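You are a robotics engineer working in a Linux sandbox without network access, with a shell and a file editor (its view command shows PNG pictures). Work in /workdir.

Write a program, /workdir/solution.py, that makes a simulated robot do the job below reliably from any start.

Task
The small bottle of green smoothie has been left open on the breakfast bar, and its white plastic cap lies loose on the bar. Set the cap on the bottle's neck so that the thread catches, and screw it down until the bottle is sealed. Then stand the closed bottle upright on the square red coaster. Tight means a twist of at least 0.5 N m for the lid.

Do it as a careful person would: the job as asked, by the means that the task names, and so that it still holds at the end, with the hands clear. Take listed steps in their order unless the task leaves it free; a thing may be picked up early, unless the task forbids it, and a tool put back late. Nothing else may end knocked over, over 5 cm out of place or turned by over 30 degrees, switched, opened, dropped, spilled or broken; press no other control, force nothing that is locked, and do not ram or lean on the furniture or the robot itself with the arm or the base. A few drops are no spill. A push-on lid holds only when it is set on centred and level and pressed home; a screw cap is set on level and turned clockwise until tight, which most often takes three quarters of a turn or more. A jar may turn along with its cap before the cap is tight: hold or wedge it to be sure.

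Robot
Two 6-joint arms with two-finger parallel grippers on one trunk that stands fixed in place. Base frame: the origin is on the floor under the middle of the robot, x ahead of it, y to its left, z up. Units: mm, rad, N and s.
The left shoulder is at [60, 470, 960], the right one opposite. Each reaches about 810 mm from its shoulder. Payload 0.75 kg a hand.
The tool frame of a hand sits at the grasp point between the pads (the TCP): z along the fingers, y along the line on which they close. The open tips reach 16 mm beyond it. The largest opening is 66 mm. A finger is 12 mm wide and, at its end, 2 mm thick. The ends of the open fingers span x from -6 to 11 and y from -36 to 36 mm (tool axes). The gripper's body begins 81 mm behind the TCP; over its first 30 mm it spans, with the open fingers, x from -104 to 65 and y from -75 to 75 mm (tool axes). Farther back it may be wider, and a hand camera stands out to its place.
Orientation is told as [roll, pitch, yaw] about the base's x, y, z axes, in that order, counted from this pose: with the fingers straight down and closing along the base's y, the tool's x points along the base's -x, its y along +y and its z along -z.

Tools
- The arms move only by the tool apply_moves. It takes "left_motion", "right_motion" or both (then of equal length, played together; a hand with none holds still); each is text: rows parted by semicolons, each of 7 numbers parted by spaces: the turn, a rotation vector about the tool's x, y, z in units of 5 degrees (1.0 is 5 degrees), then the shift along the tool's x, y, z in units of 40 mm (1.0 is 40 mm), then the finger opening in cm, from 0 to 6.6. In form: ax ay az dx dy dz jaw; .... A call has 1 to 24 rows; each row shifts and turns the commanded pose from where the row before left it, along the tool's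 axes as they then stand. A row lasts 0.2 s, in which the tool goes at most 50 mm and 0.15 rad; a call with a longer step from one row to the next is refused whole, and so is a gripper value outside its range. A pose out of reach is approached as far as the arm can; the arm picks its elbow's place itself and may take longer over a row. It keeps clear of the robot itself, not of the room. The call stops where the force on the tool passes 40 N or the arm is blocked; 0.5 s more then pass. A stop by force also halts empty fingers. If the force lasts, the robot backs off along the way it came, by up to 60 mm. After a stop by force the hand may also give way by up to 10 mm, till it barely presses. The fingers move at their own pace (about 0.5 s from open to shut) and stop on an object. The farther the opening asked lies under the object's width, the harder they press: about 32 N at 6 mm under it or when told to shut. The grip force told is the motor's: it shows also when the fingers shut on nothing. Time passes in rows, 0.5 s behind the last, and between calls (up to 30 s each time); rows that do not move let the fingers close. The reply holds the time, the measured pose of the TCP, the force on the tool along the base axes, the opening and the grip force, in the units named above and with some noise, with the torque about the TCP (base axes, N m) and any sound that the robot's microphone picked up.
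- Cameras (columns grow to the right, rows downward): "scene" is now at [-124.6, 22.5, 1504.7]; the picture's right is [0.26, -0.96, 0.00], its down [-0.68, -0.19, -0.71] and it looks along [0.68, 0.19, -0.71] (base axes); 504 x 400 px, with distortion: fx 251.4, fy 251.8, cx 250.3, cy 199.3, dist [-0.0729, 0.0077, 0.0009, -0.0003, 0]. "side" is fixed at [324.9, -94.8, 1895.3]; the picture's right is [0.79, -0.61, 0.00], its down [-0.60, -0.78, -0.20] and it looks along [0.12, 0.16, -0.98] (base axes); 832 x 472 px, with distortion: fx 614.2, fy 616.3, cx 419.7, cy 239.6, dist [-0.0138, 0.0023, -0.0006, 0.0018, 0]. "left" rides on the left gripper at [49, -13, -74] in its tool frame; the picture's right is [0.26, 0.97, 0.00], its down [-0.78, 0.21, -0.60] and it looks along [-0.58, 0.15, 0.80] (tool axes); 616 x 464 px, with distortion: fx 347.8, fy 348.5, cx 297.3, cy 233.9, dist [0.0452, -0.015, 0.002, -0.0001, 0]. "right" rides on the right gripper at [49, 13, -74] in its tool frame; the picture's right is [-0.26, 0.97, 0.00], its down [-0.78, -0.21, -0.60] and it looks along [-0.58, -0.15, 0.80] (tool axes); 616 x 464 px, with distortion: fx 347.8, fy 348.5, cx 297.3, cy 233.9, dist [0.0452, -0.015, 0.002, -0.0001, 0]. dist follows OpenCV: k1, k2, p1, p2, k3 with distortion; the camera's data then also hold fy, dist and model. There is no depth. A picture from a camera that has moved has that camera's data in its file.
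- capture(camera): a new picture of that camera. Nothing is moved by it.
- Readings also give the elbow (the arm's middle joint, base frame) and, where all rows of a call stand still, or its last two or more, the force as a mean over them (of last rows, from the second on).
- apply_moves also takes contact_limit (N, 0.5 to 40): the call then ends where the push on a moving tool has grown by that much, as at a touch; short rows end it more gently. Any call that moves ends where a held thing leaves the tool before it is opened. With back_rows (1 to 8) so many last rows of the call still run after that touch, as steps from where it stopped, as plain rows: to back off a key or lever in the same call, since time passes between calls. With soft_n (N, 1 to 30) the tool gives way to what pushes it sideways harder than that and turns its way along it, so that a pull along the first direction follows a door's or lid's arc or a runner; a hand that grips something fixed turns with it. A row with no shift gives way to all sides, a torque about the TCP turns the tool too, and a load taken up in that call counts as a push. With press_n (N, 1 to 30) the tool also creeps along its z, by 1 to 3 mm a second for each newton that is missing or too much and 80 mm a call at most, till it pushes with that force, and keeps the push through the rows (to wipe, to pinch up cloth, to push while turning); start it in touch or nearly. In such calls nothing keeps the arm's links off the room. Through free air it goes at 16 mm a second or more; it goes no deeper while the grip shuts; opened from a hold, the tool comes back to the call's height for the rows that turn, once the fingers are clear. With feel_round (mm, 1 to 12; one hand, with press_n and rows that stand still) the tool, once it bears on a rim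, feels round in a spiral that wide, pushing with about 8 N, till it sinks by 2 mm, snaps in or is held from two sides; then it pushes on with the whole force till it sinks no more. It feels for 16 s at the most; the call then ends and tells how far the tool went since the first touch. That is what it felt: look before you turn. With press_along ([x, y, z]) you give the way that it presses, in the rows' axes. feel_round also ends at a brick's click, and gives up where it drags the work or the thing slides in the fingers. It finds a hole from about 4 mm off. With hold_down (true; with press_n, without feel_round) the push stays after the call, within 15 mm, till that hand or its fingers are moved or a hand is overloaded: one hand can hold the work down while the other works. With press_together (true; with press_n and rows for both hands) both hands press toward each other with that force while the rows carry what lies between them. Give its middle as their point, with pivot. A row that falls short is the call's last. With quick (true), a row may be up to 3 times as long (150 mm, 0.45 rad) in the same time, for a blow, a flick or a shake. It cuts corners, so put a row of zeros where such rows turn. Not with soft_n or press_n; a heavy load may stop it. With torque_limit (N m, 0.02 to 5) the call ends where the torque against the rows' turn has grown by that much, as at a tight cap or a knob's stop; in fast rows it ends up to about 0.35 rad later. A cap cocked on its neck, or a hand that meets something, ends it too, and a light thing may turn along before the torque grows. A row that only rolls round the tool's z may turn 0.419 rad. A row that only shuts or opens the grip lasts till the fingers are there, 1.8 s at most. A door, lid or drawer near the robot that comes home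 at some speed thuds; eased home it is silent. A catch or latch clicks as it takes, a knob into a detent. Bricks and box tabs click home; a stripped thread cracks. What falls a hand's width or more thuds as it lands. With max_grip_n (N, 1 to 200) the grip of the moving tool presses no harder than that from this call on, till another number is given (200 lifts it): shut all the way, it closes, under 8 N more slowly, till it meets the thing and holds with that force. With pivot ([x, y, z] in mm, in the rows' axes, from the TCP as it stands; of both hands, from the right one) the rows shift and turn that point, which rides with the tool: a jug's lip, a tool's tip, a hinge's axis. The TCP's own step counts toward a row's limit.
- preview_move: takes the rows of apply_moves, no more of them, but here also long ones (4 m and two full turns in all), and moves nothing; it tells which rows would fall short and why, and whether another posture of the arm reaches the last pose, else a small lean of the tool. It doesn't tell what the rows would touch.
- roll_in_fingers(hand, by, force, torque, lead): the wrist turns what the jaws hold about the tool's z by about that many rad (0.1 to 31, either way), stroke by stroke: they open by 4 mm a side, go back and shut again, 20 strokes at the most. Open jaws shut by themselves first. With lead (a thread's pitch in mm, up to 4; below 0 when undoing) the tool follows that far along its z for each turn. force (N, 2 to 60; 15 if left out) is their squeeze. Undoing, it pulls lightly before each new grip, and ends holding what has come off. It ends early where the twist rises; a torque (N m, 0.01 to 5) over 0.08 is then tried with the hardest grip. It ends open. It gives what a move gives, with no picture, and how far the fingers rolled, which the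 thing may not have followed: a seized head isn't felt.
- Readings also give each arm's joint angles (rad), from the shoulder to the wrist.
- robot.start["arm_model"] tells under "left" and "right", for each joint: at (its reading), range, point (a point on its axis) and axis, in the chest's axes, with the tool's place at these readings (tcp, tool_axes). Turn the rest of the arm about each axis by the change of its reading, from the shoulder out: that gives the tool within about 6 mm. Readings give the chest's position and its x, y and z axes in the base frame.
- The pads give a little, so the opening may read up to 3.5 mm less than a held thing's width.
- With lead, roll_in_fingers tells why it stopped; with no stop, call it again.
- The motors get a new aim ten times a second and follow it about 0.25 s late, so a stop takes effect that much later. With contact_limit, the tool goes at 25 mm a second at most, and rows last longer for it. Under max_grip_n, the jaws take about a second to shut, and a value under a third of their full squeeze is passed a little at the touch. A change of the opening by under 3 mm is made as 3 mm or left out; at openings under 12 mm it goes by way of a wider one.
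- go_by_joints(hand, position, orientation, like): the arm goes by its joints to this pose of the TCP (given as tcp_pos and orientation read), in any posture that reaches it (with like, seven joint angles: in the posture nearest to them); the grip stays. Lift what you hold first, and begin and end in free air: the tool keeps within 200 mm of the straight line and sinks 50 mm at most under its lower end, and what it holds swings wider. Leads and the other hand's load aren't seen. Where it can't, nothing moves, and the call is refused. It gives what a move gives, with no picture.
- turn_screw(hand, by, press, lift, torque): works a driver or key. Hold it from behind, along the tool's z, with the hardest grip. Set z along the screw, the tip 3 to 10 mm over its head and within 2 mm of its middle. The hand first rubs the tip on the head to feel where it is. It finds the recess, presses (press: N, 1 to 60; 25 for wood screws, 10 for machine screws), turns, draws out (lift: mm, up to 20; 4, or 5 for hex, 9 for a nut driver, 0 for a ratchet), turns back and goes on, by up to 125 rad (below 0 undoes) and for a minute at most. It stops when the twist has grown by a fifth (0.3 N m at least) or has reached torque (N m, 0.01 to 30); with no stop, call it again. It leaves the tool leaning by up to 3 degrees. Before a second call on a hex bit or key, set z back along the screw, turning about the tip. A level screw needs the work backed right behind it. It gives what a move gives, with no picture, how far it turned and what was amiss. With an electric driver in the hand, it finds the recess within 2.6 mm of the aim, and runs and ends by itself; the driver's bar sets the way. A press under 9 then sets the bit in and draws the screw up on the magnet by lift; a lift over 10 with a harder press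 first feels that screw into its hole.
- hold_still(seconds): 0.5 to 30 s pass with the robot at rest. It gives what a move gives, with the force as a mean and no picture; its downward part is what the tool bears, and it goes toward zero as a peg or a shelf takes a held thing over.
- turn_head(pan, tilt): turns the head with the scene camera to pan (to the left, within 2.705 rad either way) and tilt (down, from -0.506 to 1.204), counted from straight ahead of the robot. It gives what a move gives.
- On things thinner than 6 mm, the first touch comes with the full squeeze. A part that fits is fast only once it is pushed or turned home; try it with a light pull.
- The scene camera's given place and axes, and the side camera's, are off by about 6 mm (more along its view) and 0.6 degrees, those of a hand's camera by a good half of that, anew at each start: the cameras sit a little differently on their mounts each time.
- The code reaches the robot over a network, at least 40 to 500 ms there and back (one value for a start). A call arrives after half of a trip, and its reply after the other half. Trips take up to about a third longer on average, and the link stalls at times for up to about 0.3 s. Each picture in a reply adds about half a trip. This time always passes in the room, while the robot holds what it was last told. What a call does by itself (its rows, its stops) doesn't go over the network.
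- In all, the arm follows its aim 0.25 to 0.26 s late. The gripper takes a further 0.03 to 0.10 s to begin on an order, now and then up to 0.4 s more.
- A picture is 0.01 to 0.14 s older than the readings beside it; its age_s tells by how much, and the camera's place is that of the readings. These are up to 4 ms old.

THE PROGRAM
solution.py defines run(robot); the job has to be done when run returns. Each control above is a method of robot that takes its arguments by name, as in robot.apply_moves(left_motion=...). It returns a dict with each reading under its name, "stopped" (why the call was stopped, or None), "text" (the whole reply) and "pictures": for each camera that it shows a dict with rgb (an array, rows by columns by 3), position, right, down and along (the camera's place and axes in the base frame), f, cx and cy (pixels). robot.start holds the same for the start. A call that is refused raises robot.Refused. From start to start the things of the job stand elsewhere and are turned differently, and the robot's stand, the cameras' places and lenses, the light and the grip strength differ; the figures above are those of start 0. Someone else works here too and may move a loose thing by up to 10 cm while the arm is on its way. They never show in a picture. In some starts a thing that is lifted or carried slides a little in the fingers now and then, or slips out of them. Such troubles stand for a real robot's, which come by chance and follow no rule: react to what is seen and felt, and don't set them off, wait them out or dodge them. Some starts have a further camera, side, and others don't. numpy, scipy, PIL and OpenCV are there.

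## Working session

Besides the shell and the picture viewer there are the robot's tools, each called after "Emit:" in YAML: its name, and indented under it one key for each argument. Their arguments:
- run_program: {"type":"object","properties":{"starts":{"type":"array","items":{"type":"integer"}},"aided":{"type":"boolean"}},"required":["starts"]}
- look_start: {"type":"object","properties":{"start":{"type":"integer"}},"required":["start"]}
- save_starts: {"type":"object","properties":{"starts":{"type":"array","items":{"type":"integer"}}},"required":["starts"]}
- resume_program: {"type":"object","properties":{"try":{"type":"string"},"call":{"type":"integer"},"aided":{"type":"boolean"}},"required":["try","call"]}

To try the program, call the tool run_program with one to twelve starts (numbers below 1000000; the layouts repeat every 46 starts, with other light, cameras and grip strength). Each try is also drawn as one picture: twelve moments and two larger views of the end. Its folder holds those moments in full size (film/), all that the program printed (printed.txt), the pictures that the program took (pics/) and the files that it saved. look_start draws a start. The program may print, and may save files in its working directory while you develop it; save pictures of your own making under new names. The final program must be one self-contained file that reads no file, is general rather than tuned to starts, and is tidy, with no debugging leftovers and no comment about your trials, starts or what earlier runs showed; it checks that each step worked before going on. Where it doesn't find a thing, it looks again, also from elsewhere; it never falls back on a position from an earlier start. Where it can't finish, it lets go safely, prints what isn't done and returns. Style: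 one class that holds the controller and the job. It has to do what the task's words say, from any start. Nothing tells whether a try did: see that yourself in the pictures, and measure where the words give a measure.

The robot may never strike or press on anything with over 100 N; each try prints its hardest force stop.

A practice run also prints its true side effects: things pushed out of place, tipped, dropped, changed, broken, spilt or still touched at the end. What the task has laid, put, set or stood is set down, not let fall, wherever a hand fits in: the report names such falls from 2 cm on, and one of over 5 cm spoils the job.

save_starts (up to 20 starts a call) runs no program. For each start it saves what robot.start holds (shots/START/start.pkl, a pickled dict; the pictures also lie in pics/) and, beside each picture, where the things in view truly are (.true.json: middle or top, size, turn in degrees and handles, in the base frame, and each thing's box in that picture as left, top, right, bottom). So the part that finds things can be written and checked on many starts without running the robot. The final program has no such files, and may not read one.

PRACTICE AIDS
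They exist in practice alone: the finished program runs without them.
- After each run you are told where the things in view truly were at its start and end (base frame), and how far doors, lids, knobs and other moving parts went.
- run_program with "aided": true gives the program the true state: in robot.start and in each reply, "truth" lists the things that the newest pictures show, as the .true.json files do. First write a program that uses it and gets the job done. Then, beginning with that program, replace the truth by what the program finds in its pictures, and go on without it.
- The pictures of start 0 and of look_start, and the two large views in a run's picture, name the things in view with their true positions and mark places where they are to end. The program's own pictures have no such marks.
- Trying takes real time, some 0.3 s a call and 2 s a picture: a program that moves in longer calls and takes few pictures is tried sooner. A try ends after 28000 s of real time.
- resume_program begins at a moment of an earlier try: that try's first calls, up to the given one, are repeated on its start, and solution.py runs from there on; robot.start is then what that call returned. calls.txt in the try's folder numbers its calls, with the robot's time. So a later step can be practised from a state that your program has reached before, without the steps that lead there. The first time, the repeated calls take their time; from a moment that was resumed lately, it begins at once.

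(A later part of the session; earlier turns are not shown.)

View /workdir/tmp/m.png

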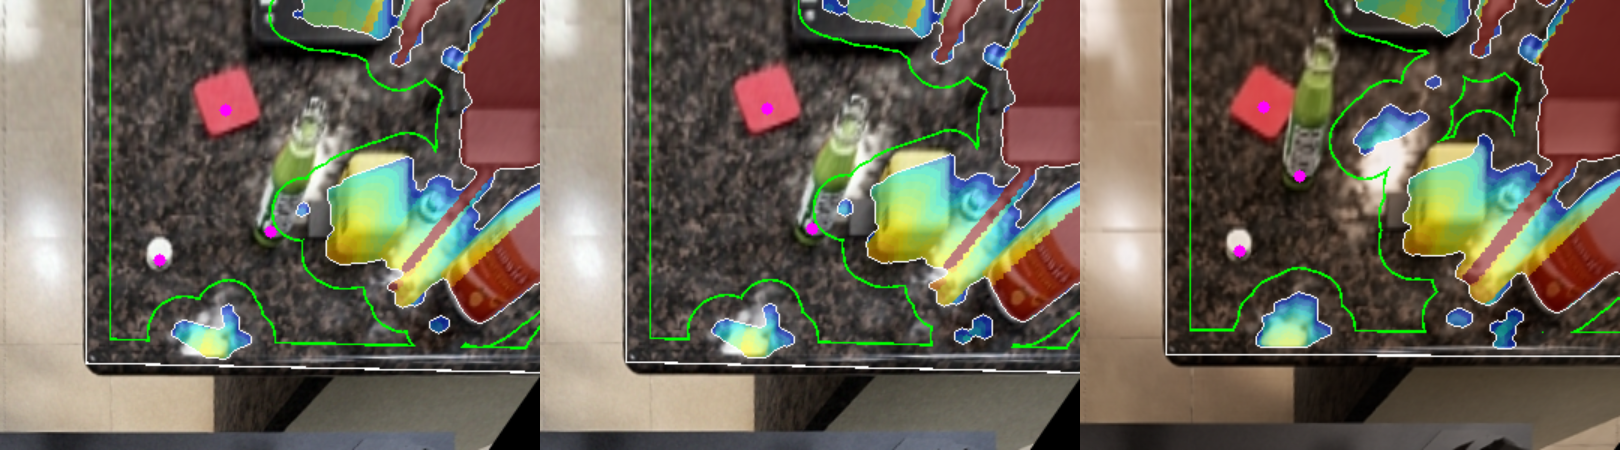

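Emit:
run_program:
  starts: [6,7]
  aided: true

```text
start 6: the program ran to its end; ended at 91 s after 79 calls; force stops 0; side effects: none; picture: runs/021_start6/film.png
truly, at the start (base frame, mm): smoothie bottle middle [520.0, -80.0, 989.0], turned 54.0 degrees; coaster middle [691.0, -72.0, 918.0], turned 174.0 degrees; print button middle [555.0, -227.0, 951.0], slid to -0.0 (shut 0.0, open 2.0); spray bottle trigger middle [502.0, -432.0, 1140.0], turned to -0.0 degrees (shut 0.0, open 20.0); lid middle [530.0, 60.0, 922.0], turned 180.0 degrees; spray bottle middle [470.0, -450.0, 1050.0], turned -150.0 degrees; date labeler middle [590.0, -253.0, 940.0], turned 180.0 degrees
truly, at the end (base frame, mm): smoothie bottle middle [520.0, -80.0, 989.0], turned 54.0 degrees; coaster middle [691.0, -72.0, 918.0], turned 174.0 degrees; lid middle [530.0, 60.0, 922.0], turned 180.0 degrees; spray bottle trigger middle [502.0, -432.0, 1140.0], turned to -0.0 degrees (shut 0.0, open 20.0); spray bottle middle [470.0, -450.0, 1050.0], turned -150.0 degrees; print button middle [555.0, -227.0, 951.0], slid to -0.0 (shut 0.0, open 2.0); date labeler middle [590.0, -253.0, 940.0], turned 180.0 degrees; dish brush middle [530.0, -700.0, 935.0], turned -100.0 degrees
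truly, parts that move: print button slides from 0 (shut) to 2 (open) mm: -0 at the start, -0 to -0 on the way, -0 at the end; spray bottle trigger turns from 0 (shut) to 20 (open) degrees: -0 at the start, -0 to -0 on the way, -0 at the end
slack 34.75114140643291
joint 4 0.1 [ 0.12 -0.12  0.09 -0.13  0.51 -0.14  0.08 -0.07] others [ 0.16 -0.25 -0.08 -0.02  0.33  0.04] xyz [0.1 2.2 2.4]
joint 4 -0.1 [ 0.04  0.04  0.01 -0.13  0.05  0.08 -0.59  0.1 ] others [ 0.02 -0.07 -0.23  0.18 -0.4   0.04] xyz [ 1.5 -0.6  2.7]
joint 3 0.1 [ 0.   -0.01 -0.03 -0.01  0.45  0.11 -0.01  0.  ] others [ 0.09 -0.3   0.04  0.5  -0.1   0.06] xyz [1.6 2.1 2.7]
joint 3 -0.1 [ 0.    0.   -0.    0.01  0.   -0.64 -0.01  0.  ] others [ 0.01 -0.12 -0.22 -0.63  0.19  0.3 ] xyz [-2.  -0.8  2.3]
joint 0 0.06 [ 0.02 -0.    0.02  0.01  0.12  0.02  0.15  0.01] others [ 0.34 -0.04 -0.34 -0.03  0.38 -0.05] xyz [1.9 2.6 2. ]
joint 0 -0.06 [-0.   -0.    0.03 -0.14 -0.02 -0.12 -0.06 -0.08] others [-0.39 -0.09  0.57  0.38 -0.49 -0.24] xyz [-1.5 -1.8 -2.1]
joint 1 0.35 [ 0.02  0.01 -0.1  -0.05  0.47  0.18  0.09  1.02 -0.02  0.35  0.06  0.7 ] others [ 0.02  2.74 -0.03 -0.43 -0.11 -0.04] xyz [  4.2  -7.2 -25.5]
[[-0.1 -0.8  0.5  0.1  0.1 -0.1  0.5  1.4  0.5  0.   1.   1.1]
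 [-0.1  0.2 -0.6 -0.2 -0.8 -0.3 -0.3 -1.7 -0.5 -0.5 -0.9 -1.5]
 [ 0.2 -1.1  0.4 -1.2 -2.1 -4.3 -0.7 -6.7  0.2 -3.5 -0.3 -6.4]]
joint 1 -0.35 [ 0.03  0.01  0.1  -0.12 -0.05 -0.03 -0.07 -0.45 -0.49 -0.08 -0.12 -0.81] others [ 0.06 -2.09  0.21  0.09 -0.14  0.01] xyz [-2.8  4.8 18.6]
[[-0.4  0.1 -0.3  1.   0.   0.  -0.3 -1.2  0.2 -0.8 -0.4 -0.7]
 [ 0.5  0.   0.7 -0.7  0.2  0.1  0.4  1.2 -0.2  1.1  0.4  1.1]
 [-0.3 -0.1  3.8 -1.1 -0.1  0.  -0.6  0.4  6.8  1.5  0.5  7.8]]

start 7: the program ran to its end; ended at 90 s after 78 calls; force stops 0; side effects: none; picture: runs/021_start7/film.png
truly, at the start (base frame, mm): smoothie bottle middle [384.0, 19.0, 989.0], turned -114.0 degrees; coaster middle [602.0, -3.0, 918.0], turned 111.0 degrees; spray bottle trigger middle [402.0, -332.0, 1140.0], turned to -0.0 degrees (shut 0.0, open 20.0); spray bottle middle [370.0, -350.0, 1050.0], turned -150.0 degrees; lid middle [430.0, 160.0, 922.0], turned -180.0 degrees; dish brush middle [430.0, -600.0, 935.0], turned -100.0 degrees; disposer button middle [510.0, -290.0, 928.0], slid to -0.0 (shut 0.0, open 5.0); print button middle [455.0, -127.0, 951.0], slid to -0.0 (shut 0.0, open 2.0); date labeler middle [490.0, -153.0, 940.0], turned -180.0 degrees; filter faucet lever middle [645.0, -290.0, 955.0], turned to -0.0 degrees (shut 0.0, open 50.0)
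truly, at the end (base frame, mm): smoothie bottle middle [384.0, 19.0, 989.0], turned -114.0 degrees; coaster middle [602.0, -3.0, 918.0], turned 111.0 degrees; lid middle [430.0, 160.0, 922.0], turned -180.0 degrees; print button middle [455.0, -127.0, 951.0], slid to -0.0 (shut 0.0, open 2.0); spray bottle trigger middle [402.0, -332.0, 1140.0], turned to -0.0 degrees (shut 0.0, open 20.0); spray bottle middle [370.0, -350.0, 1050.0], turned -150.0 degrees; date labeler middle [490.0, -153.0, 940.0], turned -180.0 degrees; dish brush middle [430.0, -600.0, 935.0], turned -100.0 degrees; disposer button middle [510.0, -290.0, 928.0], slid to -0.0 (shut 0.0, open 5.0); kitchen scale tare button middle [795.0, -14.0, 934.0], slid to -0.0 (shut 0.0, open 2.0); filter faucet lever middle [645.0, -290.0, 955.0], turned to -0.0 degrees (shut 0.0, open 50.0)
truly, parts that move: spray bottle trigger turns from 0 (shut) to 20 (open) degrees: -0 at the start, -0 to -0 on the way, -0 at the end; disposer button slides from 0 (shut) to 5 (open) mm: -0 at the start, -0 to -0 on the way, -0 at the end; print button slides from 0 (shut) to 2 (open) mm: -0 at the start, -0 to -0 on the way, -0 at the end; filter faucet lever turns from 0 (shut) to 50 (open) degrees: -0 at the start, -0 to -0 on the way, -0 at the end; kitchen scale tare button slides from 0 (shut) to 2 (open) mm: -0 at the start, -0 to -0 on the way, -0 at the end
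slack 35.432370301683704
joint 4 0.1 [ 0.04 -0.2   0.01  0.03  0.04  0.03  0.01 -0.19] others [ 0.04 -0.57  0.8  -0.02 -0.23  0.05] xyz [-1.1  1.9  0.5]
joint 4 -0.1 [ 0.04  0.02  0.27 -0.09  0.17  0.08  0.09 -0.27] others [ 0.01 -0.17 -0.42 -0.08  0.31 -0.09] xyz [-0.6  0.5  3.9]
joint 3 0.1 [-0.   -0.02 -0.01  0.6   0.01 -0.04  0.    0.11] others [ 0.02 -0.06 -0.13  0.66 -0.24  0.08] xyz [2.4 0.9 1.7]
joint 3 -0.1 [-0.    0.    0.13 -0.24 -0.17 -0.08  0.    0.  ] others [ 0.04 -0.05 -0.01 -0.35 -0.04  0.03] xyz [-0.6 -0.5  0.6]
joint 0 0.06 [-0.01  0.    0.01 -0.01  0.07  0.1   0.09  0.18] others [ 0.42 -0.23  0.43 -0.14 -0.24  0.19] xyz [ 2.3  2.6 -0.2]
joint 0 -0.06 [ 0.01  0.    0.01 -0.16 -0.02 -0.11  0.   -0.02] others [-0.29 -0.02 -0.16 -0.04  0.06 -0.15] xyz [-2.2 -1.8  1.1]
joint 1 0.35 [ 0.06 -0.06  0.06  0.11  0.16  0.59  0.16  0.45  0.79 -0.01  0.72  0.04] others [-0.19  3.08 -0.45 -0.16  0.36 -0.  ] xyz [  3.3  -7.7 -26.7]
[[-0.1 -0.5 -0.7  0.4  0.2  0.7  0.8  0.   1.1  0.6  0.4  0.4]
 [-0.7  0.3 -0.4 -0.6 -1.  -0.9 -0.8 -0.3 -1.5 -0.7 -0.5 -0.6]
 [ 0.5 -0.3 -0.9  0.3 -2.4 -6.2 -1.2 -3.7 -6.7 -0.5 -5.8  0.2]]
joint 1 -0.35 [-0.03  0.   -0.01  0.03  0.03 -0.08 -0.01 -0.11 -0.77 -0.12 -0.04 -0.59] others [ 0.07 -1.71  0.19 -0.15 -0.09 -0.04] xyz [-2.7  3.5 15.1]
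[[-0.1  0.2 -0.2 -0.2  0.3  0.7 -0.1 -0.6 -0.9 -0.1 -0.2 -1.5]
 [ 0.  -0.1 -0.1  0.3 -0.3  0.5  0.   0.8  0.8  0.5  0.2  0.9]
 [-0.2 -0.7  0.   0.1  0.4  0.3  0.9  0.   7.4  1.5  0.5  4.9]]
```

```bash
cd /workdir && ls && wc -l src/*.py && cat src/00_head.py src/10_arm.py
```

```text
__pycache__
ana.py
base.py
build.sh
d01_map.png
dev.py
dv.sh
ed.py
exp.py
exp2.py
fake.py
fit.py
fr.py
lib.py
mont.py
pics
prof.py
rl.py
runs
shots
solution.py
src
start0
t1.py
t10.py
t11.py
t12.py
t13.py
t14.py
t15.py
t16.py
t17.py
t18.py
t19.py
t2.py
t20.py
t21.py
t22.py
t3.py
t4.py
t5.py
t6.py
t7.py
t8.py
t9.py
tab.py
tab2.py
tmp
tr.py
  191 src/00_head.py
  180 src/10_arm.py
  151 src/20_calib.py
  146 src/30_see.py
  263 src/40_plan.py
  361 src/50_job.py
 1292 total
"""Screws the cap onto the smoothie bottle and stands the bottle on the coaster.

The hands calibrate themselves on the pattern of the bar's top. The bottle is brought to a
spot that both hands reach well and the cap is set on. One hand then holds the bottle from
the side while the other turns the cap tight from above.

Lengths are in mm and angles in rad. A frame is a pair of a place and axes; most functions
take many frames at once, too. The fingers point along the heading, lean is 0 with the
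fingers straight down, and roll turns the hand about them.
"""
from collections import namedtuple
from types import SimpleNamespace

import cv2
import numpy as np
from scipy import ndimage
from scipy.optimize import least_squares
from scipy.sparse.csgraph import dijkstra
from scipy.spatial.distance import cdist
from scipy.spatial.transform import Rotation

HANDS = ("left", "right")
OTHER = {"left": "right", "right": "left"}
UP = np.array([0.0, 0.0, 1.0])
FINGERS_DOWN = np.diag([-1.0, 1.0, -1.0])
OPEN = 6.6
CAMERA_PLACE = np.array([49.0, 0.0, -74.0])

# How far each joint trails its command, and how far it hangs below it.
FRICTION = np.radians([0.13, 0.95, 0.42, 0.05, 0.17, 0.15])
SAG = np.radians([0.0, -0.9, -0.1, 0.0, 0.0, 0.0])

# Balls that cover a finger and the rest of a hand, as (x, y, z, radius) in the tool's axes.
FINGER_BALLS = np.array([(2, 2, 8, 9), (2, 5, -8, 12), (0, 8, -28, 16), (0, 16, -60, 25)], float)
HAND_BALLS = np.array([(0, -48, -96, 30), (0, 0, -96, 32), (0, 48, -96, 30), (44, 0, -86, 22),
                       (-48, 0, -104, 22), (-84, 0, -100, 26), (0, 0, -140, 36), (0, 0, -180, 36)], float)
ARM_RADIUS = 32.0

# Sizes of the things; the seat is the height of the cap's rim when it sits loose on the neck.
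CAP_HEIGHT, CAP_RADIUS = 15.0, 20.5
BOTTLE_HEIGHT, BOTTLE_RADIUS = 148.0, 28.0
COASTER_HEIGHT, COASTER_SIDE = 6.0, 90.0
CAP_SEAT = 139.5
BOTTLE_SHAPE = [(0.0, 31.0), (90.0, 31.0), (156.0, 23.0)]
BAR_HEIGHT, SLAB = 915.0, 30.0
BAR_MIDDLE = np.array([480.0, 0.0])
BULK = {"cap": (CAP_RADIUS, CAP_HEIGHT), "bottle": (BOTTLE_RADIUS, CAP_SEAT + CAP_HEIGHT)}

# How the bottle is held from the side, and where the fingers pinch the cap (tool axes).
SIDE_LEAN, SIDE_HEIGHT, LIFT = np.radians(78), 68.0, 18.0
PINCH = np.array([1.0, 0.0, 10.0])
LOAD_BALLS = {None: np.zeros((0, 4)), "cap": np.array([[*PINCH, 22.0]]),
              "bottle": np.array([(-rise * np.sin(SIDE_LEAN), 0, -rise * np.cos(SIDE_LEAN), BOTTLE_RADIUS)
                                  for rise in (-75, -30, 15, 60)])}
HEADINGS = np.radians(np.arange(-180, 180, 7.5))
STROKE = np.radians(90)
STRIDE = 2.2
MOST_LEAN = np.radians(26)
TIGHT, TIGHT_ENOUGH = 0.76, 0.65

# The map of the bar: its cells and the height up to which things may stand on it.
CELL = 2.5
GRID = np.stack(np.meshgrid(np.arange(100, 1100, CELL), np.arange(-750, 650, CELL), indexing="ij"), -1)
TALLEST = 300.0
VOXEL = 10.0
RIM_POINTS = 120


def turn(vectors):
    vectors = np.asarray(vectors, float)
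    return Rotation.from_rotvec(vectors.reshape(-1, 3)).as_matrix().reshape(*vectors.shape, 3)


def turn_of(matrices):
    return Rotation.from_matrix(matrices.reshape(-1, 3, 3)).as_rotvec().reshape(matrices.shape[:-1])


def length(vectors):
    return np.linalg.norm(vectors, axis=-1)


def unit(vectors):
    return vectors / np.maximum(length(vectors), 1e-9)[..., None]


def dot(a, b):
    return np.sum(a * b, axis=-1)


def least(values, axis=0):
    """Nearly the minimum, but the other small values still count."""
    return -3 * np.logaddexp.reduce(np.asarray(values) / -3, axis=axis)


def at(spots, heights):
    """Points above spots of the floor plan."""
    spots = np.asarray(spots, float)
    return np.stack(np.broadcast_arrays(spots[..., 0], spots[..., 1], heights), -1)


def axes_of(heading, lean, roll=0.0):
    angles = np.stack(np.broadcast_arrays(heading, -lean, -roll), -1)
    matrices = Rotation.from_euler("ZYZ", angles.reshape(-1, 3)).as_matrix()
    return matrices.reshape(*angles.shape, 3) @ FINGERS_DOWN


def between(start, end, shares):
    """Frames on the straight way from one frame to another."""
    spin = turn_of(np.swapaxes(start[1], -1, -2) @ end[1])
    shares = np.asarray(shares)[:, None]
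    return (start[0][..., None, :] + (end[0] - start[0])[..., None, :] * shares,
            start[1][..., None, :, :] @ turn(spin[..., None, :] * shares))


def steps(start, end, shift=25.0, spin=0.1):
    """The frames after `start` up to `end`, in steps of no more than this shift and spin."""
    count = int(max(length(end[0] - start[0]) / shift, length(turn_of(start[1].T @ end[1])) / spin)) + 1
    return list(zip(*between(start, end, np.arange(1, count + 1) / count)))


def on_map(cells, spots):
    """The values of a map at these spots."""
    index = np.clip(np.round((spots[..., :2] - GRID[0, 0]) / CELL).astype(int), 0, np.array(cells.shape) - 1)
    return cells[index[..., 0], index[..., 1]]


def disc(radius):
    return cv2.getStructuringElement(cv2.MORPH_ELLIPSE, (2 * round(radius / CELL) + 1,) * 2)


def project(view, points):
    """The pixels at which a view shows these points."""
    local = (np.asarray(points, float) - view.place) @ view.axes
    depth = np.maximum(local[..., 2], 1e-3)
    x, y = local[..., 0] / depth, local[..., 1] / depth
    r2 = np.minimum(x * x + y * y, 2.5)
    k1, k2, p1, p2, k3 = view.dist
    gain = 1 + r2 * (k1 + r2 * (k2 + r2 * k3))
    u = x * gain + 2 * p1 * x * y + p2 * (r2 + 2 * x * x)
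    v = y * gain + p1 * (r2 + 2 * y * y) + 2 * p2 * x * y
    return np.stack([u * view.lens[0, 0] + view.lens[0, 2], v * view.lens[1, 1] + view.lens[1, 2]], -1)


def rays(view, pixels):
    """The directions of these pixels in the camera's own axes."""
    flat = cv2.undistortPoints(np.asarray(pixels, float).reshape(-1, 1, 2), view.lens, view.dist)
    return np.c_[flat.reshape(-1, 2), np.ones(len(flat))]


def sample(image, pixels):
    pixels = np.clip(pixels, -9, 9999).astype(np.float32)
    return cv2.remap(np.asarray(image, np.float32), pixels[..., 0], pixels[..., 1], cv2.INTER_LINEAR)


def silhouette(view, points):
    """The pixels that a convex body covers."""
    mask = np.zeros(view.rgb.shape[:2], np.uint8)
    pixels = np.clip(np.round(project(view, points)), -3000, 3000)
    return cv2.fillConvexPoly(mask, cv2.convexHull(pixels.astype(np.int32)), 1) > 0


def solid(shape, foot=0.0, axis=UP):
    """Points on a solid of revolution, given by pairs of height and radius, that stands on `foot`."""
    side = unit(np.cross([0.0, 1.0, 0.0], axis))
    angles = np.linspace(0, 2 * np.pi, 72, endpoint=False)[:, None]
    circle = np.cos(angles) * side + np.sin(angles) * np.cross(axis, side)
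    return np.concatenate([foot + height * axis + radius * circle for height, radius in shape])


def square(height, half, corner):
    """Points on the rim of a level square with round corners."""
    angles = (np.arange(32) + 0.5) * np.pi / 16
    ways = np.c_[np.cos(angles), np.sin(angles)]
    return at((half - corner) * np.sign(ways) + corner * ways, height)


# What shows of each thing: parts with a colour and an outline, of which some share has to lie within
# some mm of that colour's rim. Seen from above, the colour fills a band between two radii (evenly,
# by a weight) and is gone at a third, with at least some contrast.
Part = namedtuple("Part", "colour outline share within radii evenness contrast")
CAP_TOP = Part("white", solid([(CAP_HEIGHT, 19.5)]), 0.6, 0.9, (0, 15, 23), 3.0, 0.42)
CAP_CLOSE_UP = [CAP_TOP._replace(outline=solid(shape), within=0.5)
                for shape in ([(0, 18.9)], [(0, 18.9), (-1.3, 19.75), (-15.3, 19.75)])]
JUICE = Part("lime", solid([(84, 27.0), (92, 26.0), (102, 23.2), (110, 20.2), (117, 17.5)]),
             0.6, 2.2, (0, 20, 34), 0.0, 0.3)
RING = Part("white", solid([(130.5, 20.0), (134.5, 20.0)]), 0.5, 0.9, (17, 21, 25), 0.3, 0.07)
LOOKS = {"cap": [CAP_TOP], "open bottle": [JUICE, RING],
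         "capped bottle": [JUICE, CAP_TOP._replace(outline=CAP_TOP.outline + (CAP_SEAT - 1) * UP, contrast=0.15)],
         "coaster": [Part("red", square(COASTER_HEIGHT, COASTER_SIDE / 2, 10.0), 0.45, 2.0, (30, 42, 64), 0.5, 0.5)]}


class CapJob:
    def __init__(self, robot):
        self.robot = robot
        self.state = robot.start
        self.random = np.random.default_rng(0)
        self.shoulder, self.links = {}, {}
        for hand in HANDS:
            model = robot.start["arm_model"][hand]
            points = np.array([model["point"][1], model["point"][3], model["point"][5], model["tcp"]])
            self.shoulder[hand] = points[0] + robot.start["chest position"]
            self.links[hand] = length(np.diff(points, axis=0))
        self.command = {hand: self.reading(hand) for hand in HANDS}
        self.jaw = {hand: OPEN for hand in HANDS}
        self.sag = {hand: SAG.copy() for hand in HANDS}
        self.sense = {hand: np.zeros(6) for hand in HANDS}
        self.flaws = {hand: np.zeros(15) for hand in HANDS}
        self.bar = BAR_HEIGHT
        self.views, self.pairs = [], []
        self.scene_shift = np.zeros(3)
        self.spots = {}
        self.load = {hand: None for hand in HANDS}
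        self.exits = {hand: None for hand in HANDS}
        self.holder, self.hold_height = None, SIDE_HEIGHT
        self.held_cap = None
        self.lifted = self.capped = self.sealed = self.served = False
        self.scene = self.clearance = self.bare = None

    # ---------------------------------------------------------------- the arms' geometry

    def reading(self, hand):
        angles = self.state[hand + "_orientation"]
        return (np.array(self.state[hand + "_tcp_pos"], float),
                Rotation.from_euler("xyz", angles).as_matrix() @ FINGERS_DOWN)

    def posture(self, hand, place, axes):
        """The elbow-up posture that reaches a frame. Slack is what the arm lacks of being straight."""
        upper, fore, palm = self.links[hand]
        shoulder = self.shoulder[hand]
        fingers = axes[..., 2]
        wrist = place - palm * fingers
        span = length(wrist - shoulder)[..., None]
        along = unit(wrist - shoulder)
        hinge = unit(np.cross(UP, along))
        foot = np.minimum((span ** 2 + upper ** 2 - fore ** 2) / (2 * span), upper - 0.1)
        elbow = shoulder + foot * along + np.sqrt(upper ** 2 - foot ** 2) * np.cross(along, hinge)
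        forearm = unit(wrist - elbow)
        knuckle = unit(np.cross(forearm, fingers))
        return SimpleNamespace(
            elbow=elbow, wrist=wrist, hinge=hinge, forearm=forearm, knuckle=knuckle,
            slack=upper + fore - span[..., 0],
            twist=np.arctan2(dot(np.cross(hinge, knuckle), forearm), dot(hinge, knuckle)),
            bend=np.arccos(np.clip(dot(forearm, fingers), -1, 1)),
            roll=np.arctan2(dot(np.cross(knuckle, axes[..., 1]), fingers), dot(knuckle, axes[..., 1])))

    def bearing(self, hand, spots):
        """The heading from a shoulder to these spots."""
        way = np.asarray(spots)[..., :2] - self.shoulder[hand][:2]
        return np.arctan2(way[..., 1], way[..., 0])

    def joint_lines(self, hand, place, axes):
        """Each joint's axis and a point on it, from the shoulder out."""
        arm = self.posture(hand, place, axes)
        shoulder = self.shoulder[hand]
        return (np.array([UP, arm.hinge, arm.hinge, arm.forearm, arm.knuckle, axes[:, 2]]),
                np.array([shoulder, shoulder, arm.elbow, arm.wrist, arm.wrist, arm.wrist]))

    def joint_step(self, hand, start, end):
        """The joints' turns that take the tool from a frame to another near it."""
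        ways, points = self.joint_lines(hand, *start)
        jacobian = np.c_[np.cross(ways, start[0] - points), ways].T
        return np.linalg.solve(jacobian, np.r_[end[0] - start[0], turn_of(end[1] @ start[1].T)])

    @staticmethod
    def displacement(turns, lines):
        """The spin and shift that the hand gets from these turns of the joints."""
        spin, shift = np.eye(3), np.zeros(3)
        for step, point in zip(turn(lines[0] * turns[:, None]), lines[1]):
            shift += spin @ (point - step @ point)
            spin = spin @ step
        return spin, shift

    def distortion(self, flaws, lines):
        """The spin and shift that take a hand from where it is read to where it is."""
        spin, shift = self.displacement(flaws[:6], lines)
        return spin, shift + flaws[6:9]

    def tool(self, hand):
        """The true frame of a hand's tool."""
        place, axes = self.reading(hand)
        spin, shift = self.distortion(self.flaws[hand], self.joint_lines(hand, place, axes))
        return spin @ place + shift, spin @ axes

    def as_read(self, hand, place, axes):
        """What the readings tell when the tool truly has this frame."""
        read = place, axes
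        for _ in range(6):
            spin, shift = self.distortion(self.flaws[hand], self.joint_lines(hand, *read))
            read = spin.T @ (place - shift), spin.T @ axes
        return read

    # ---------------------------------------------------------------- moving

    def play(self, hand, frames, still=2, **options):
        """Commands a series of frames as they are. A stop is a setback."""
        rows = []
        place, axes = self.command[hand]
        for frame in frames:
            for next_place, next_axes in steps((place, axes), frame, 45.0, 0.14):
                rows.append([*turn_of(axes.T @ next_axes) / np.radians(5), *axes.T @ (next_place - place) / 40])
                place, axes = next_place, next_axes
        rows += [[0.0] * 6] * still
        for first in range(0, len(rows), 24):
            text = ";".join(" ".join(f"{value:.5f}" for value in [*row, self.jaw[hand]])
                            for row in rows[first:first + 24])
            self.state = self.robot.apply_moves(**{hand + "_motion": text}, **options)
            if self.state["stopped"]:
                self.command[hand] = self.reading(hand)
                raise RuntimeError(f"the {hand} hand was stopped: {self.state['stopped']}")
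        self.command[hand] = place, axes

    def move(self, hand, frames, shift=25.0, yielding=False):
        """Takes the tool through true frames, with each joint's command led past its friction.

        What the tool then lacks is made up for in later moves; with `yielding`, its height isn't.
        """
        way = [self.tool(hand)]
        for frame in frames:
            way += steps(way[-1], frame, shift, shift / 250)
        before, led = self.reading(hand), []
        for frame in way[1:]:
            goal = self.as_read(hand, *frame)
            step = self.joint_step(hand, before, goal)
            self.sense[hand] = np.where(np.abs(step) > 0.001, np.sign(step), self.sense[hand])
            spin, offset = self.displacement(self.sag[hand] + FRICTION * self.sense[hand],
                                             self.joint_lines(hand, *goal))
            led.append((spin @ goal[0] + offset, spin @ goal[1]))
            before = goal
        self.play(hand, led)
        if yielding:
            before = at(before[0], self.reading(hand)[0][2]), before[1]
        lag = self.joint_step(hand, self.reading(hand), before)
        self.sag[hand] = np.clip(self.sag[hand] + 0.7 * lag, SAG - 0.04, SAG + 0.04)
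        if length(self.reading(hand)[0] - before[0]) > 35:
            raise RuntimeError(f"the {hand} hand fell short")

    def settle(self, hand, frame, within=1.5, tries=6):
        """Brings the tool to a frame within so many mm. Tells whether it got there."""
        for _ in range(tries):
            self.move(hand, [frame], 10.0)
            place, axes = self.tool(hand)
            if length(frame[0] - place) < within and length(turn_of(frame[1] @ axes.T)) < 0.008 * within:
                return True
        return False

    def creep(self, hand, frame, stride=12.0, within=1.5):
        """Goes straight to a frame, in strides that each correct the one before."""
        for stop in steps(self.tool(hand), frame, stride, 0.15)[:-1]:
            self.move(hand, [stop], 10.0)
        return self.settle(hand, frame, within)

    def descend(self, hand, frame, early=0.0):
        """Lowers a load till it rests, which should be at a frame or so much `early`. Returns its rise over that."""
        place, axes = frame
        rises = [self.tool(hand)[0][2] - place[2]]
        for rise in np.arange(rises[0] - STRIDE, -14, -STRIDE):
            self.move(hand, [(place + rise * UP, axes)], 10.0, yielding=True)
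            rises.append(self.tool(hand)[0][2] - place[2])
            self.say("down %.1f" % rise, self.tool(hand)[0] - place - rise * UP, self.state[hand + "_contact_force"], self.seen())  # DEBUG
            strides = 2 if rises[-1] < early + 4 else 4
            if len(rises) > strides and rises[-1 - strides] - rises[-1] < 0.8 * STRIDE:
                break
        self.move(hand, [self.tool(hand)], yielding=True)
        return rises[-1]

    def grip(self, hand, opening, **options):
        """Sets the fingers and tells how wide they then are."""
        self.jaw[hand] = opening
        self.play(hand, [], still=4, **options)
        return self.state[hand + "_opening"]
```

```bash
cd /workdir && cat src/20_calib.py src/30_see.py
```

```text
    # ---------------------------------------------------------------- pictures and calibration

    def look(self, camera, learn=True):
        """Takes a picture. A hand's picture also refines the calibration."""
        view = self.make_view(camera, self.robot.capture(camera=camera)["pictures"][camera])
        if learn and camera in HANDS:
            self.learn_from(view)
        return view

    def make_view(self, camera, picture):
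        axes = np.array([picture["right"], picture["down"], picture["along"]], float).T
        view = SimpleNamespace(
            camera=camera, rgb=np.asarray(picture["rgb"], np.float32),
            place=np.array(picture["position"], float), axes=Rotation.from_matrix(axes).as_matrix(),
            lens=np.array([[picture["f"], 0, picture["cx"]],
                           [0, picture.get("fy", picture["f"]), picture["cy"]], [0, 0, 1]], float),
            dist=np.array(picture.get("dist", np.zeros(5)), float),
            hidden=np.zeros(picture["rgb"].shape[:2], bool))
        if camera in HANDS:
            view.read, view.tool = (view.place, view.axes), self.reading(camera)
            view.lines = self.joint_lines(camera, *view.tool)
            view.place, view.axes = self.camera_pose(view, self.flaws[camera])
            view.hidden |= self.finger_mask(view)
        else:
            view.place += self.scene_shift
        for hand in HANDS:
            if hand != camera:
                view.hidden |= self.arm_mask(view, hand)
        return view

    def finger_mask(self, view):
        """Where a hand's own fingers may be in its picture."""
        place, axes = self.tool(view.camera)
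        half = self.state[view.camera + "_opening"] / 2
        corners = np.array([(x, half + y, z)
                            for z, xs, ys in ((19, (-9, 12), (-4, 7)), (-35, (-20, 24), (-5, 27)),
                                              (-60, (-25, 30), (-5, 27)))
                            for x in xs for y in ys])
        return silhouette(view, place + corners @ axes.T) | silhouette(view, place + (corners * [1, -1, 1]) @ axes.T)

    def arm_mask(self, view, hand):
        """Where an arm may be in another camera's picture."""
        mask = np.zeros(view.rgb.shape[:2], bool)
        for centre, radius in zip(*self.balls(hand, *self.tool(hand))):
            way = unit(centre - view.place)
            if way @ view.axes[:, 2] > 0.45:
                mask |= silhouette(view, solid([(0.0, radius + 12)], centre, way))
        return mask

    def camera_pose(self, view, flaws):
        spin, shift = self.distortion(flaws, view.lines)
        place, axes = view.read
        return spin @ (place + axes @ flaws[9:12]) + shift, spin @ axes @ turn(flaws[12:15])

    def stone(self, view):
        """The cells of the map at which a picture shows the bar's dark, mottled stone."""
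        points = at(GRID, self.bar)
        pixels = project(view, points)
        seen = (sample(~view.hidden, pixels) > 0.99) & (unit(view.place - points)[..., 2] > 0.33)
        flat = sample(cv2.GaussianBlur(view.rgb, (0, 0), 0.5), pixels)
        shade = np.log(flat[..., 0] + 10)
        across, along = np.gradient(cv2.GaussianBlur(shade, (0, 0), 0.8) - cv2.GaussianBlur(shade, (0, 0), 2.5))
        a, b, c = (cv2.GaussianBlur(part, (0, 0), 1.5) for part in (across ** 2, across * along, along ** 2))
        grain = np.sqrt(np.maximum((a + c) / 2 - np.hypot((a - c) / 2, b), 0))
        mottled = seen & (cv2.medianBlur(np.clip(1e4 * grain, 0, 255).astype(np.uint8), 9) > 60)
        colour = cv2.GaussianBlur(flat, (0, 0), 1.5) + 10
        dark = mottled & (colour.max(axis=2) < 150)
        if dark.sum() < 500:
            return np.zeros(dark.shape, np.uint8)
        tones = np.log(colour / np.median(colour[dark], axis=0))
        mask = mottled & (tones.max(axis=2) < 0.52) & (np.ptp(tones, axis=2) < 0.24)
        return cv2.morphologyEx(cv2.morphologyEx(mask.astype(np.uint8), cv2.MORPH_CLOSE, disc(5)),
                                cv2.MORPH_OPEN, disc(12))

    def stone_marks(self, view):
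        """Distinct spots of the bar's pattern, found in the picture as seen from straight above."""
        corner = view.place[:2] + 200 * unit(view.axes[:2, 2]) - 300
        points = at(corner + np.stack(np.meshgrid(np.arange(600), np.arange(600)), -1), self.bar)
        shade = cv2.GaussianBlur(np.log(sample(view.rgb[..., 0], project(view, points)) + 8), (0, 0), 1.0)
        shade -= cv2.GaussianBlur(shade, (0, 0), 10)
        shade /= np.sqrt(cv2.GaussianBlur(shade * shade, (0, 0), 12) + 0.004)
        spots, looks = cv2.SIFT_create(1500, contrastThreshold=0.03).detectAndCompute(
            np.clip(128 + 55 * shade, 0, 255).astype(np.uint8),
            on_map(cv2.erode(self.stone(view), disc(5)), points))
        if len(spots) < 20:
            return None
        places = at(corner + [spot.pt for spot in spots], self.bar)
        offsets = view.place - places
        blur = np.hypot(0.2, 0.3 * dot(offsets, offsets) / (view.lens[0, 0] * offsets[:, 2]))
        return SimpleNamespace(places=places, rays=rays(view, project(view, places)), looks=looks, blur=blur)

    def learn_from(self, view):
        """Pairs the view's marks with those of earlier views and fits the arms' flaws anew."""
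        view.marks = marks = self.stone_marks(view)
        if marks is None:
            return
        middle = marks.places.mean(axis=0)
        nearest = np.argsort([length(other.marks.places.mean(axis=0) - middle) for other in self.views])
        known = len(self.pairs)
        for hand in HANDS:
            for index in [index for index in nearest if self.views[index].camera == hand][:4]:
                other = self.views[index].marks
                mine, theirs = self.match(marks, other).T
                if len(mine):
                    self.pairs.append(np.c_[np.full(len(mine), len(self.views)), np.full(len(mine), index),
                                            marks.rays[mine], other.rays[theirs],
                                            np.hypot(marks.blur[mine], other.blur[theirs])])
        self.views.append(view)
        if len(self.pairs) > known:
            self.fit_flaws()

    def match(self, marks, other):
        """Index pairs of marks that show the same spot of the bar."""
        matches = np.array([(best.queryIdx, best.trainIdx)
                            for best, second in cv2.BFMatcher().knnMatch(marks.looks, other.looks, k=2)
                            if best.distance < 0.8 * second.distance], int).reshape(-1, 2)
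        matches = matches[length(marks.places[matches[:, 0]] - other.places[matches[:, 1]]) < 120]
        if len(matches) >= 15:
            _, agree = cv2.findHomography(marks.places[matches[:, 0], :2], other.places[matches[:, 1], :2],
                                          cv2.RANSAC, 1.5)
            if agree is not None and agree.sum() >= 15:
                return self.random.permutation(matches[agree.ravel() > 0])[:40]
        return matches[:0]

    def fit_flaws(self):
        """Fits joint offsets, the arms' and cameras' mounts and the bar's height to all paired marks."""
        pairs = np.concatenate(self.pairs)
        spread = np.r_[np.tile([0.02, 0.01, 0.01, 0.05, 0.05, 0.05, 3, 3, 3, 3, 3, 5, 0.006, 0.006, 0.006], 2), 10]
        centre = np.r_[np.zeros(30), BAR_HEIGHT]

        def unpack(scaled):
            values = centre + scaled * spread
            return {"left": values[:15], "right": values[15:30]}, values[30]

        def misfit(scaled):
            flaws, bar = unpack(scaled)
            poses = [self.camera_pose(view, flaws[view.camera]) for view in self.views]
            places, axes = np.array([pose[0] for pose in poses]), np.array([pose[1] for pose in poses])
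            spots = []
            for index, ways in ((pairs[:, 0].astype(int), pairs[:, 2:5]), (pairs[:, 1].astype(int), pairs[:, 5:8])):
                ways = np.einsum("nij,nj->ni", axes[index], ways)
                spots.append(places[index, :2] + ways[:, :2] * ((bar - places[index, 2]) / ways[:, 2])[:, None])
            gaps = (spots[0] - spots[1]) / pairs[:, 8:]
            gaps /= (1 + dot(gaps, gaps) / 4)[:, None] ** 0.25
            return np.r_[0.3 * gaps.ravel(), scaled]

        guess = (np.r_[self.flaws["left"], self.flaws["right"], self.bar] - centre) / spread
        self.flaws, self.bar = unpack(least_squares(misfit, guess, method="lm", ftol=1e-4, max_nfev=600).x)
        for view in self.views:
            view.place, view.axes = self.camera_pose(view, self.flaws[view.camera])


    # ---------------------------------------------------------------- finding things

    @staticmethod
    def shade(view, colour):
        """How much each pixel has of a colour, from 0 to 1."""
        red, green, blue = cv2.split(view.rgb)
        if colour == "lime":
            lime = np.minimum(green - blue, np.minimum(5 * (green - 0.94 * red), 4 * (red - 0.62 * green)))
            return np.clip(2 * lime / (green + 25), 0, 1)
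        if colour == "red":
            return np.clip(2.5 * np.minimum(red - 1.35 * green, 4 * (blue - 0.6 * green)) / (red + 25), 0, 1)
        return view.rgb.min(axis=2) / 255

    def edges(self, view, colour, points, reach):
        """Looks for the rim of a colour within so many pixels of a convex body's outline.

        Returns a function that tells how far the rim lies from the outline of the same body elsewhere.
        """
        pixels = project(view, points)
        hull = cv2.convexHull(pixels.astype(np.float32), returnPoints=False).ravel()
        after = np.roll(hull, -1)
        walked = np.r_[0, np.cumsum(length(pixels[after] - pixels[hull]))]
        stops = np.interp(np.linspace(0, walked[-1], RIM_POINTS, endpoint=False), walked, np.arange(len(walked)))
        first, second, part = hull[stops.astype(int)], after[stops.astype(int)], (stops % 1)[:, None]
        spots = pixels[first] * (1 - part) + pixels[second] * part
        normals = unit((pixels[second] - pixels[first])[:, ::-1] * [1, -1])
        normals *= np.sign(dot(normals, spots - spots.mean(axis=0)))[:, None]
        offsets = np.arange(-reach - 1.5, reach + 1.6, 0.25)
        profiles = sample(cv2.GaussianBlur(self.shade(view, colour), (0, 0), 0.8),
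                          spots[:, None] + offsets[:, None] * normals[:, None])
        drops = profiles[:, :-12] - profiles[:, 12:]
        found = offsets[6:-6][np.argmax(drops * (1 - 0.3 * (offsets[6:-6] / reach) ** 2), axis=1)]
        used = sample(~view.hidden, (spots + found[:, None] * normals)[None])[0] > 0.99
        if colour == "lime":
            # The neck breaks up its upper rim, and its lower rim isn't convex from below.
            upward = normals @ unit(project(view, points + UP) - pixels).mean(axis=0)
            used &= (upward if view.place[2] > points[:, 2].max() else np.abs(upward)) < 0.6
        weak = drops.max(axis=1) < 0.08
        view.dbg.append(((spots + normals * found[:, None])[used & ~weak], pixels))  # DEBUG

        def gaps(moved):
            moved = project(view, moved)
            return np.where(weak, 99, dot(moved[first] * (1 - part) + moved[second] * part - spots, normals) - found)[used]

        return gaps

    def fit(self, view, parts, pose, guess, spread, reach):
        """Fits the outlines of parts that `pose` puts in place, from about `reach` mm off.

        Returns the pose's parameters and, for each part, the share of its outline that lies on a rim.
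        """
        values = guess = np.array(guess, float)
        pixel = view.lens[0, 0] / length(pose(parts[0].outline, guess).mean(axis=0) - view.place)
        allowed = [max(1.5, pixel * part.within) for part in parts]
        for stage in reach * np.array([1, 0.6, 0.3, 0.15]):
            view.dbg = []  # DEBUG
            rims = [self.edges(view, part.colour, pose(part.outline, values), max(2, pixel * max(stage, 1.5 * part.within)))
                    for part in parts]

            def gaps(trial):
                return [rim(pose(part.outline, trial)) / scale for rim, part, scale in zip(rims, parts, allowed)]

            values = least_squares(lambda trial: np.concatenate([*gaps(trial), 1.5 * (trial - guess) / spread]),
                                   values, loss="cauchy", f_scale=max(stage / 4, 0.4), x_scale=spread).x
        return values, np.array([np.sum(np.abs(gap) < 1) / max(len(gap), RIM_POINTS / 4) for gap in gaps(values)])

    def fit_standing(self, view, parts, foot, spot, reach, angle=0.0):
        """Fits a thing that stands at this height. Returns its spot and how well its worst part shows, from 1 up."""
        values, shares = self.fit(view, parts, lambda points, v: points @ turn(v[2] * UP).T + at(v, foot),
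                                  [*spot, angle], np.array([10.0, 10.0, 0.5]), reach)
        self.shares = shares  # DEBUG
        return values[:2], np.min(shares / [part.share for part in parts])

    def fit_cap(self, view, top, axis, spread, hinge=UP):
        """Fits the cap near a supposed middle of its top and axis; it may have turned about a hinge.

        Returns the middle, the axis and the share of its outline that shows.
        """
        axes = turn(np.cross(UP, axis))
        values, shares = self.fit(view, CAP_CLOSE_UP, lambda points, v: v[:3] + points @ (turn(v[3] * hinge) @ axes).T,
                                  [*top, 0.0], np.array(spread, float), 7.0)
        return values[:3], turn(values[3] * hinge) @ axis, shares.mean()

    def contrast(self, view, part, foot):
        """For each cell, how plainly a view shows a part of a thing that stands there."""
        points = at(GRID, foot + part.outline[:, 2].mean())
        pixels = project(view, points)
        seen = (sample(~view.hidden, pixels) > 0.99) & (unit(view.place - points)[..., 2] > 0.4)
        seen = (seen & (GRID[..., 0] < 850) & (np.abs(GRID[..., 1]) < 550)).astype(np.float32)
        flat = sample(self.shade(view, part.colour), pixels)

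        def mean(cells, inner, outer):
            radii = CELL * length(np.indices(disc(outer).shape).T - len(disc(outer)) // 2)
            band = ((radii >= inner) & (radii <= outer)).astype(np.float32)
            cover = cv2.filter2D(seen, -1, band / band.sum())
            return cv2.filter2D(cells * seen, -1, band / band.sum()) / np.maximum(cover, 0.01), cover

        inner, outer, beyond = part.radii
        inside, cover = mean(flat, inner, outer)
        scatter = np.sqrt(np.maximum(mean(flat * flat, inner, outer)[0] - inside * inside, 0))
        return (inside - part.evenness * scatter - mean(flat, beyond, beyond + 5)[0]) * (cover > 0.4)

    def find(self, view, look, foot, near=None):
        """The spot at which a view plainly shows a thing that stands at this height, or None."""
        parts = LOOKS[look]
        plain = np.array([self.contrast(view, part, foot) / part.contrast for part in parts])
        needed = 1.0 if near is None else np.interp(length(GRID - near), [15, 30, 130, 131], [0.4, 1, 1, 99])
        score = plain[-1] * (plain.min(axis=0) > needed)
        peaks = (score == ndimage.maximum_filter(score, 9)) & (score > 0)
        starts = [(10.0, angle) for angle in np.radians([0, 30, 60])] if look == "coaster" else [(4.0, 0.0)]
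        fits = [self.fit_standing(view, parts, foot, spot, *start)
                for spot in GRID[peaks][np.argsort(-score[peaks])[:3]] for start in starts]
        self.tried = [([on_map(p, spot) * q.contrast for p, q in zip(plain, parts)], 0, spot, q) for spot, q in fits]  # DEBUG
        spot, quality = max(fits, key=lambda fit: fit[1] * on_map(ndimage.maximum_filter(score, 3), fit[0]),
                            default=(None, 0))
        return spot if quality > 1 else None

    def note(self, view, name):
        """Notes where a view shows a thing, and for the bottle whether it is capped. Tells if it is shown."""
        looks = [name]
        if name == "bottle":
            # From afar, a loose cap behind the neck looks much like one on it.
            looks = ["capped bottle", "open bottle"][::1 if self.capped or view.camera in HANDS else -1]
        elif "bottle" in self.spots:
            bottle = solid(BOTTLE_SHAPE, at(self.spots["bottle"], self.foot("bottle")))
            view = SimpleNamespace(**{**vars(view), "hidden": view.hidden | silhouette(view, bottle)})
        for look in looks:
            spot = self.find(view, look, self.foot(name), self.spots.get(name))
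            if spot is not None:
                self.spots[name] = spot
                if name == "bottle":
                    self.capped = self.sealed or look == "capped bottle"
                return True
        return False

    def foot(self, name):
        """The height at which a thing stands."""
        if name == "bottle" and "bottle" in self.spots and "coaster" in self.spots:
            return self.bar + COASTER_HEIGHT * (length(self.spots["bottle"] - self.spots["coaster"]) < 45)
        return self.bar

    def bulk(self, name):
        """Points on a cylinder round a thing."""
        radius, height = {**BULK, "coaster": (64.0, COASTER_HEIGHT)}[name]
        return solid([(0.0, radius + 4), (height + 4, radius + 4)], at(self.spots[name], self.bar))
```

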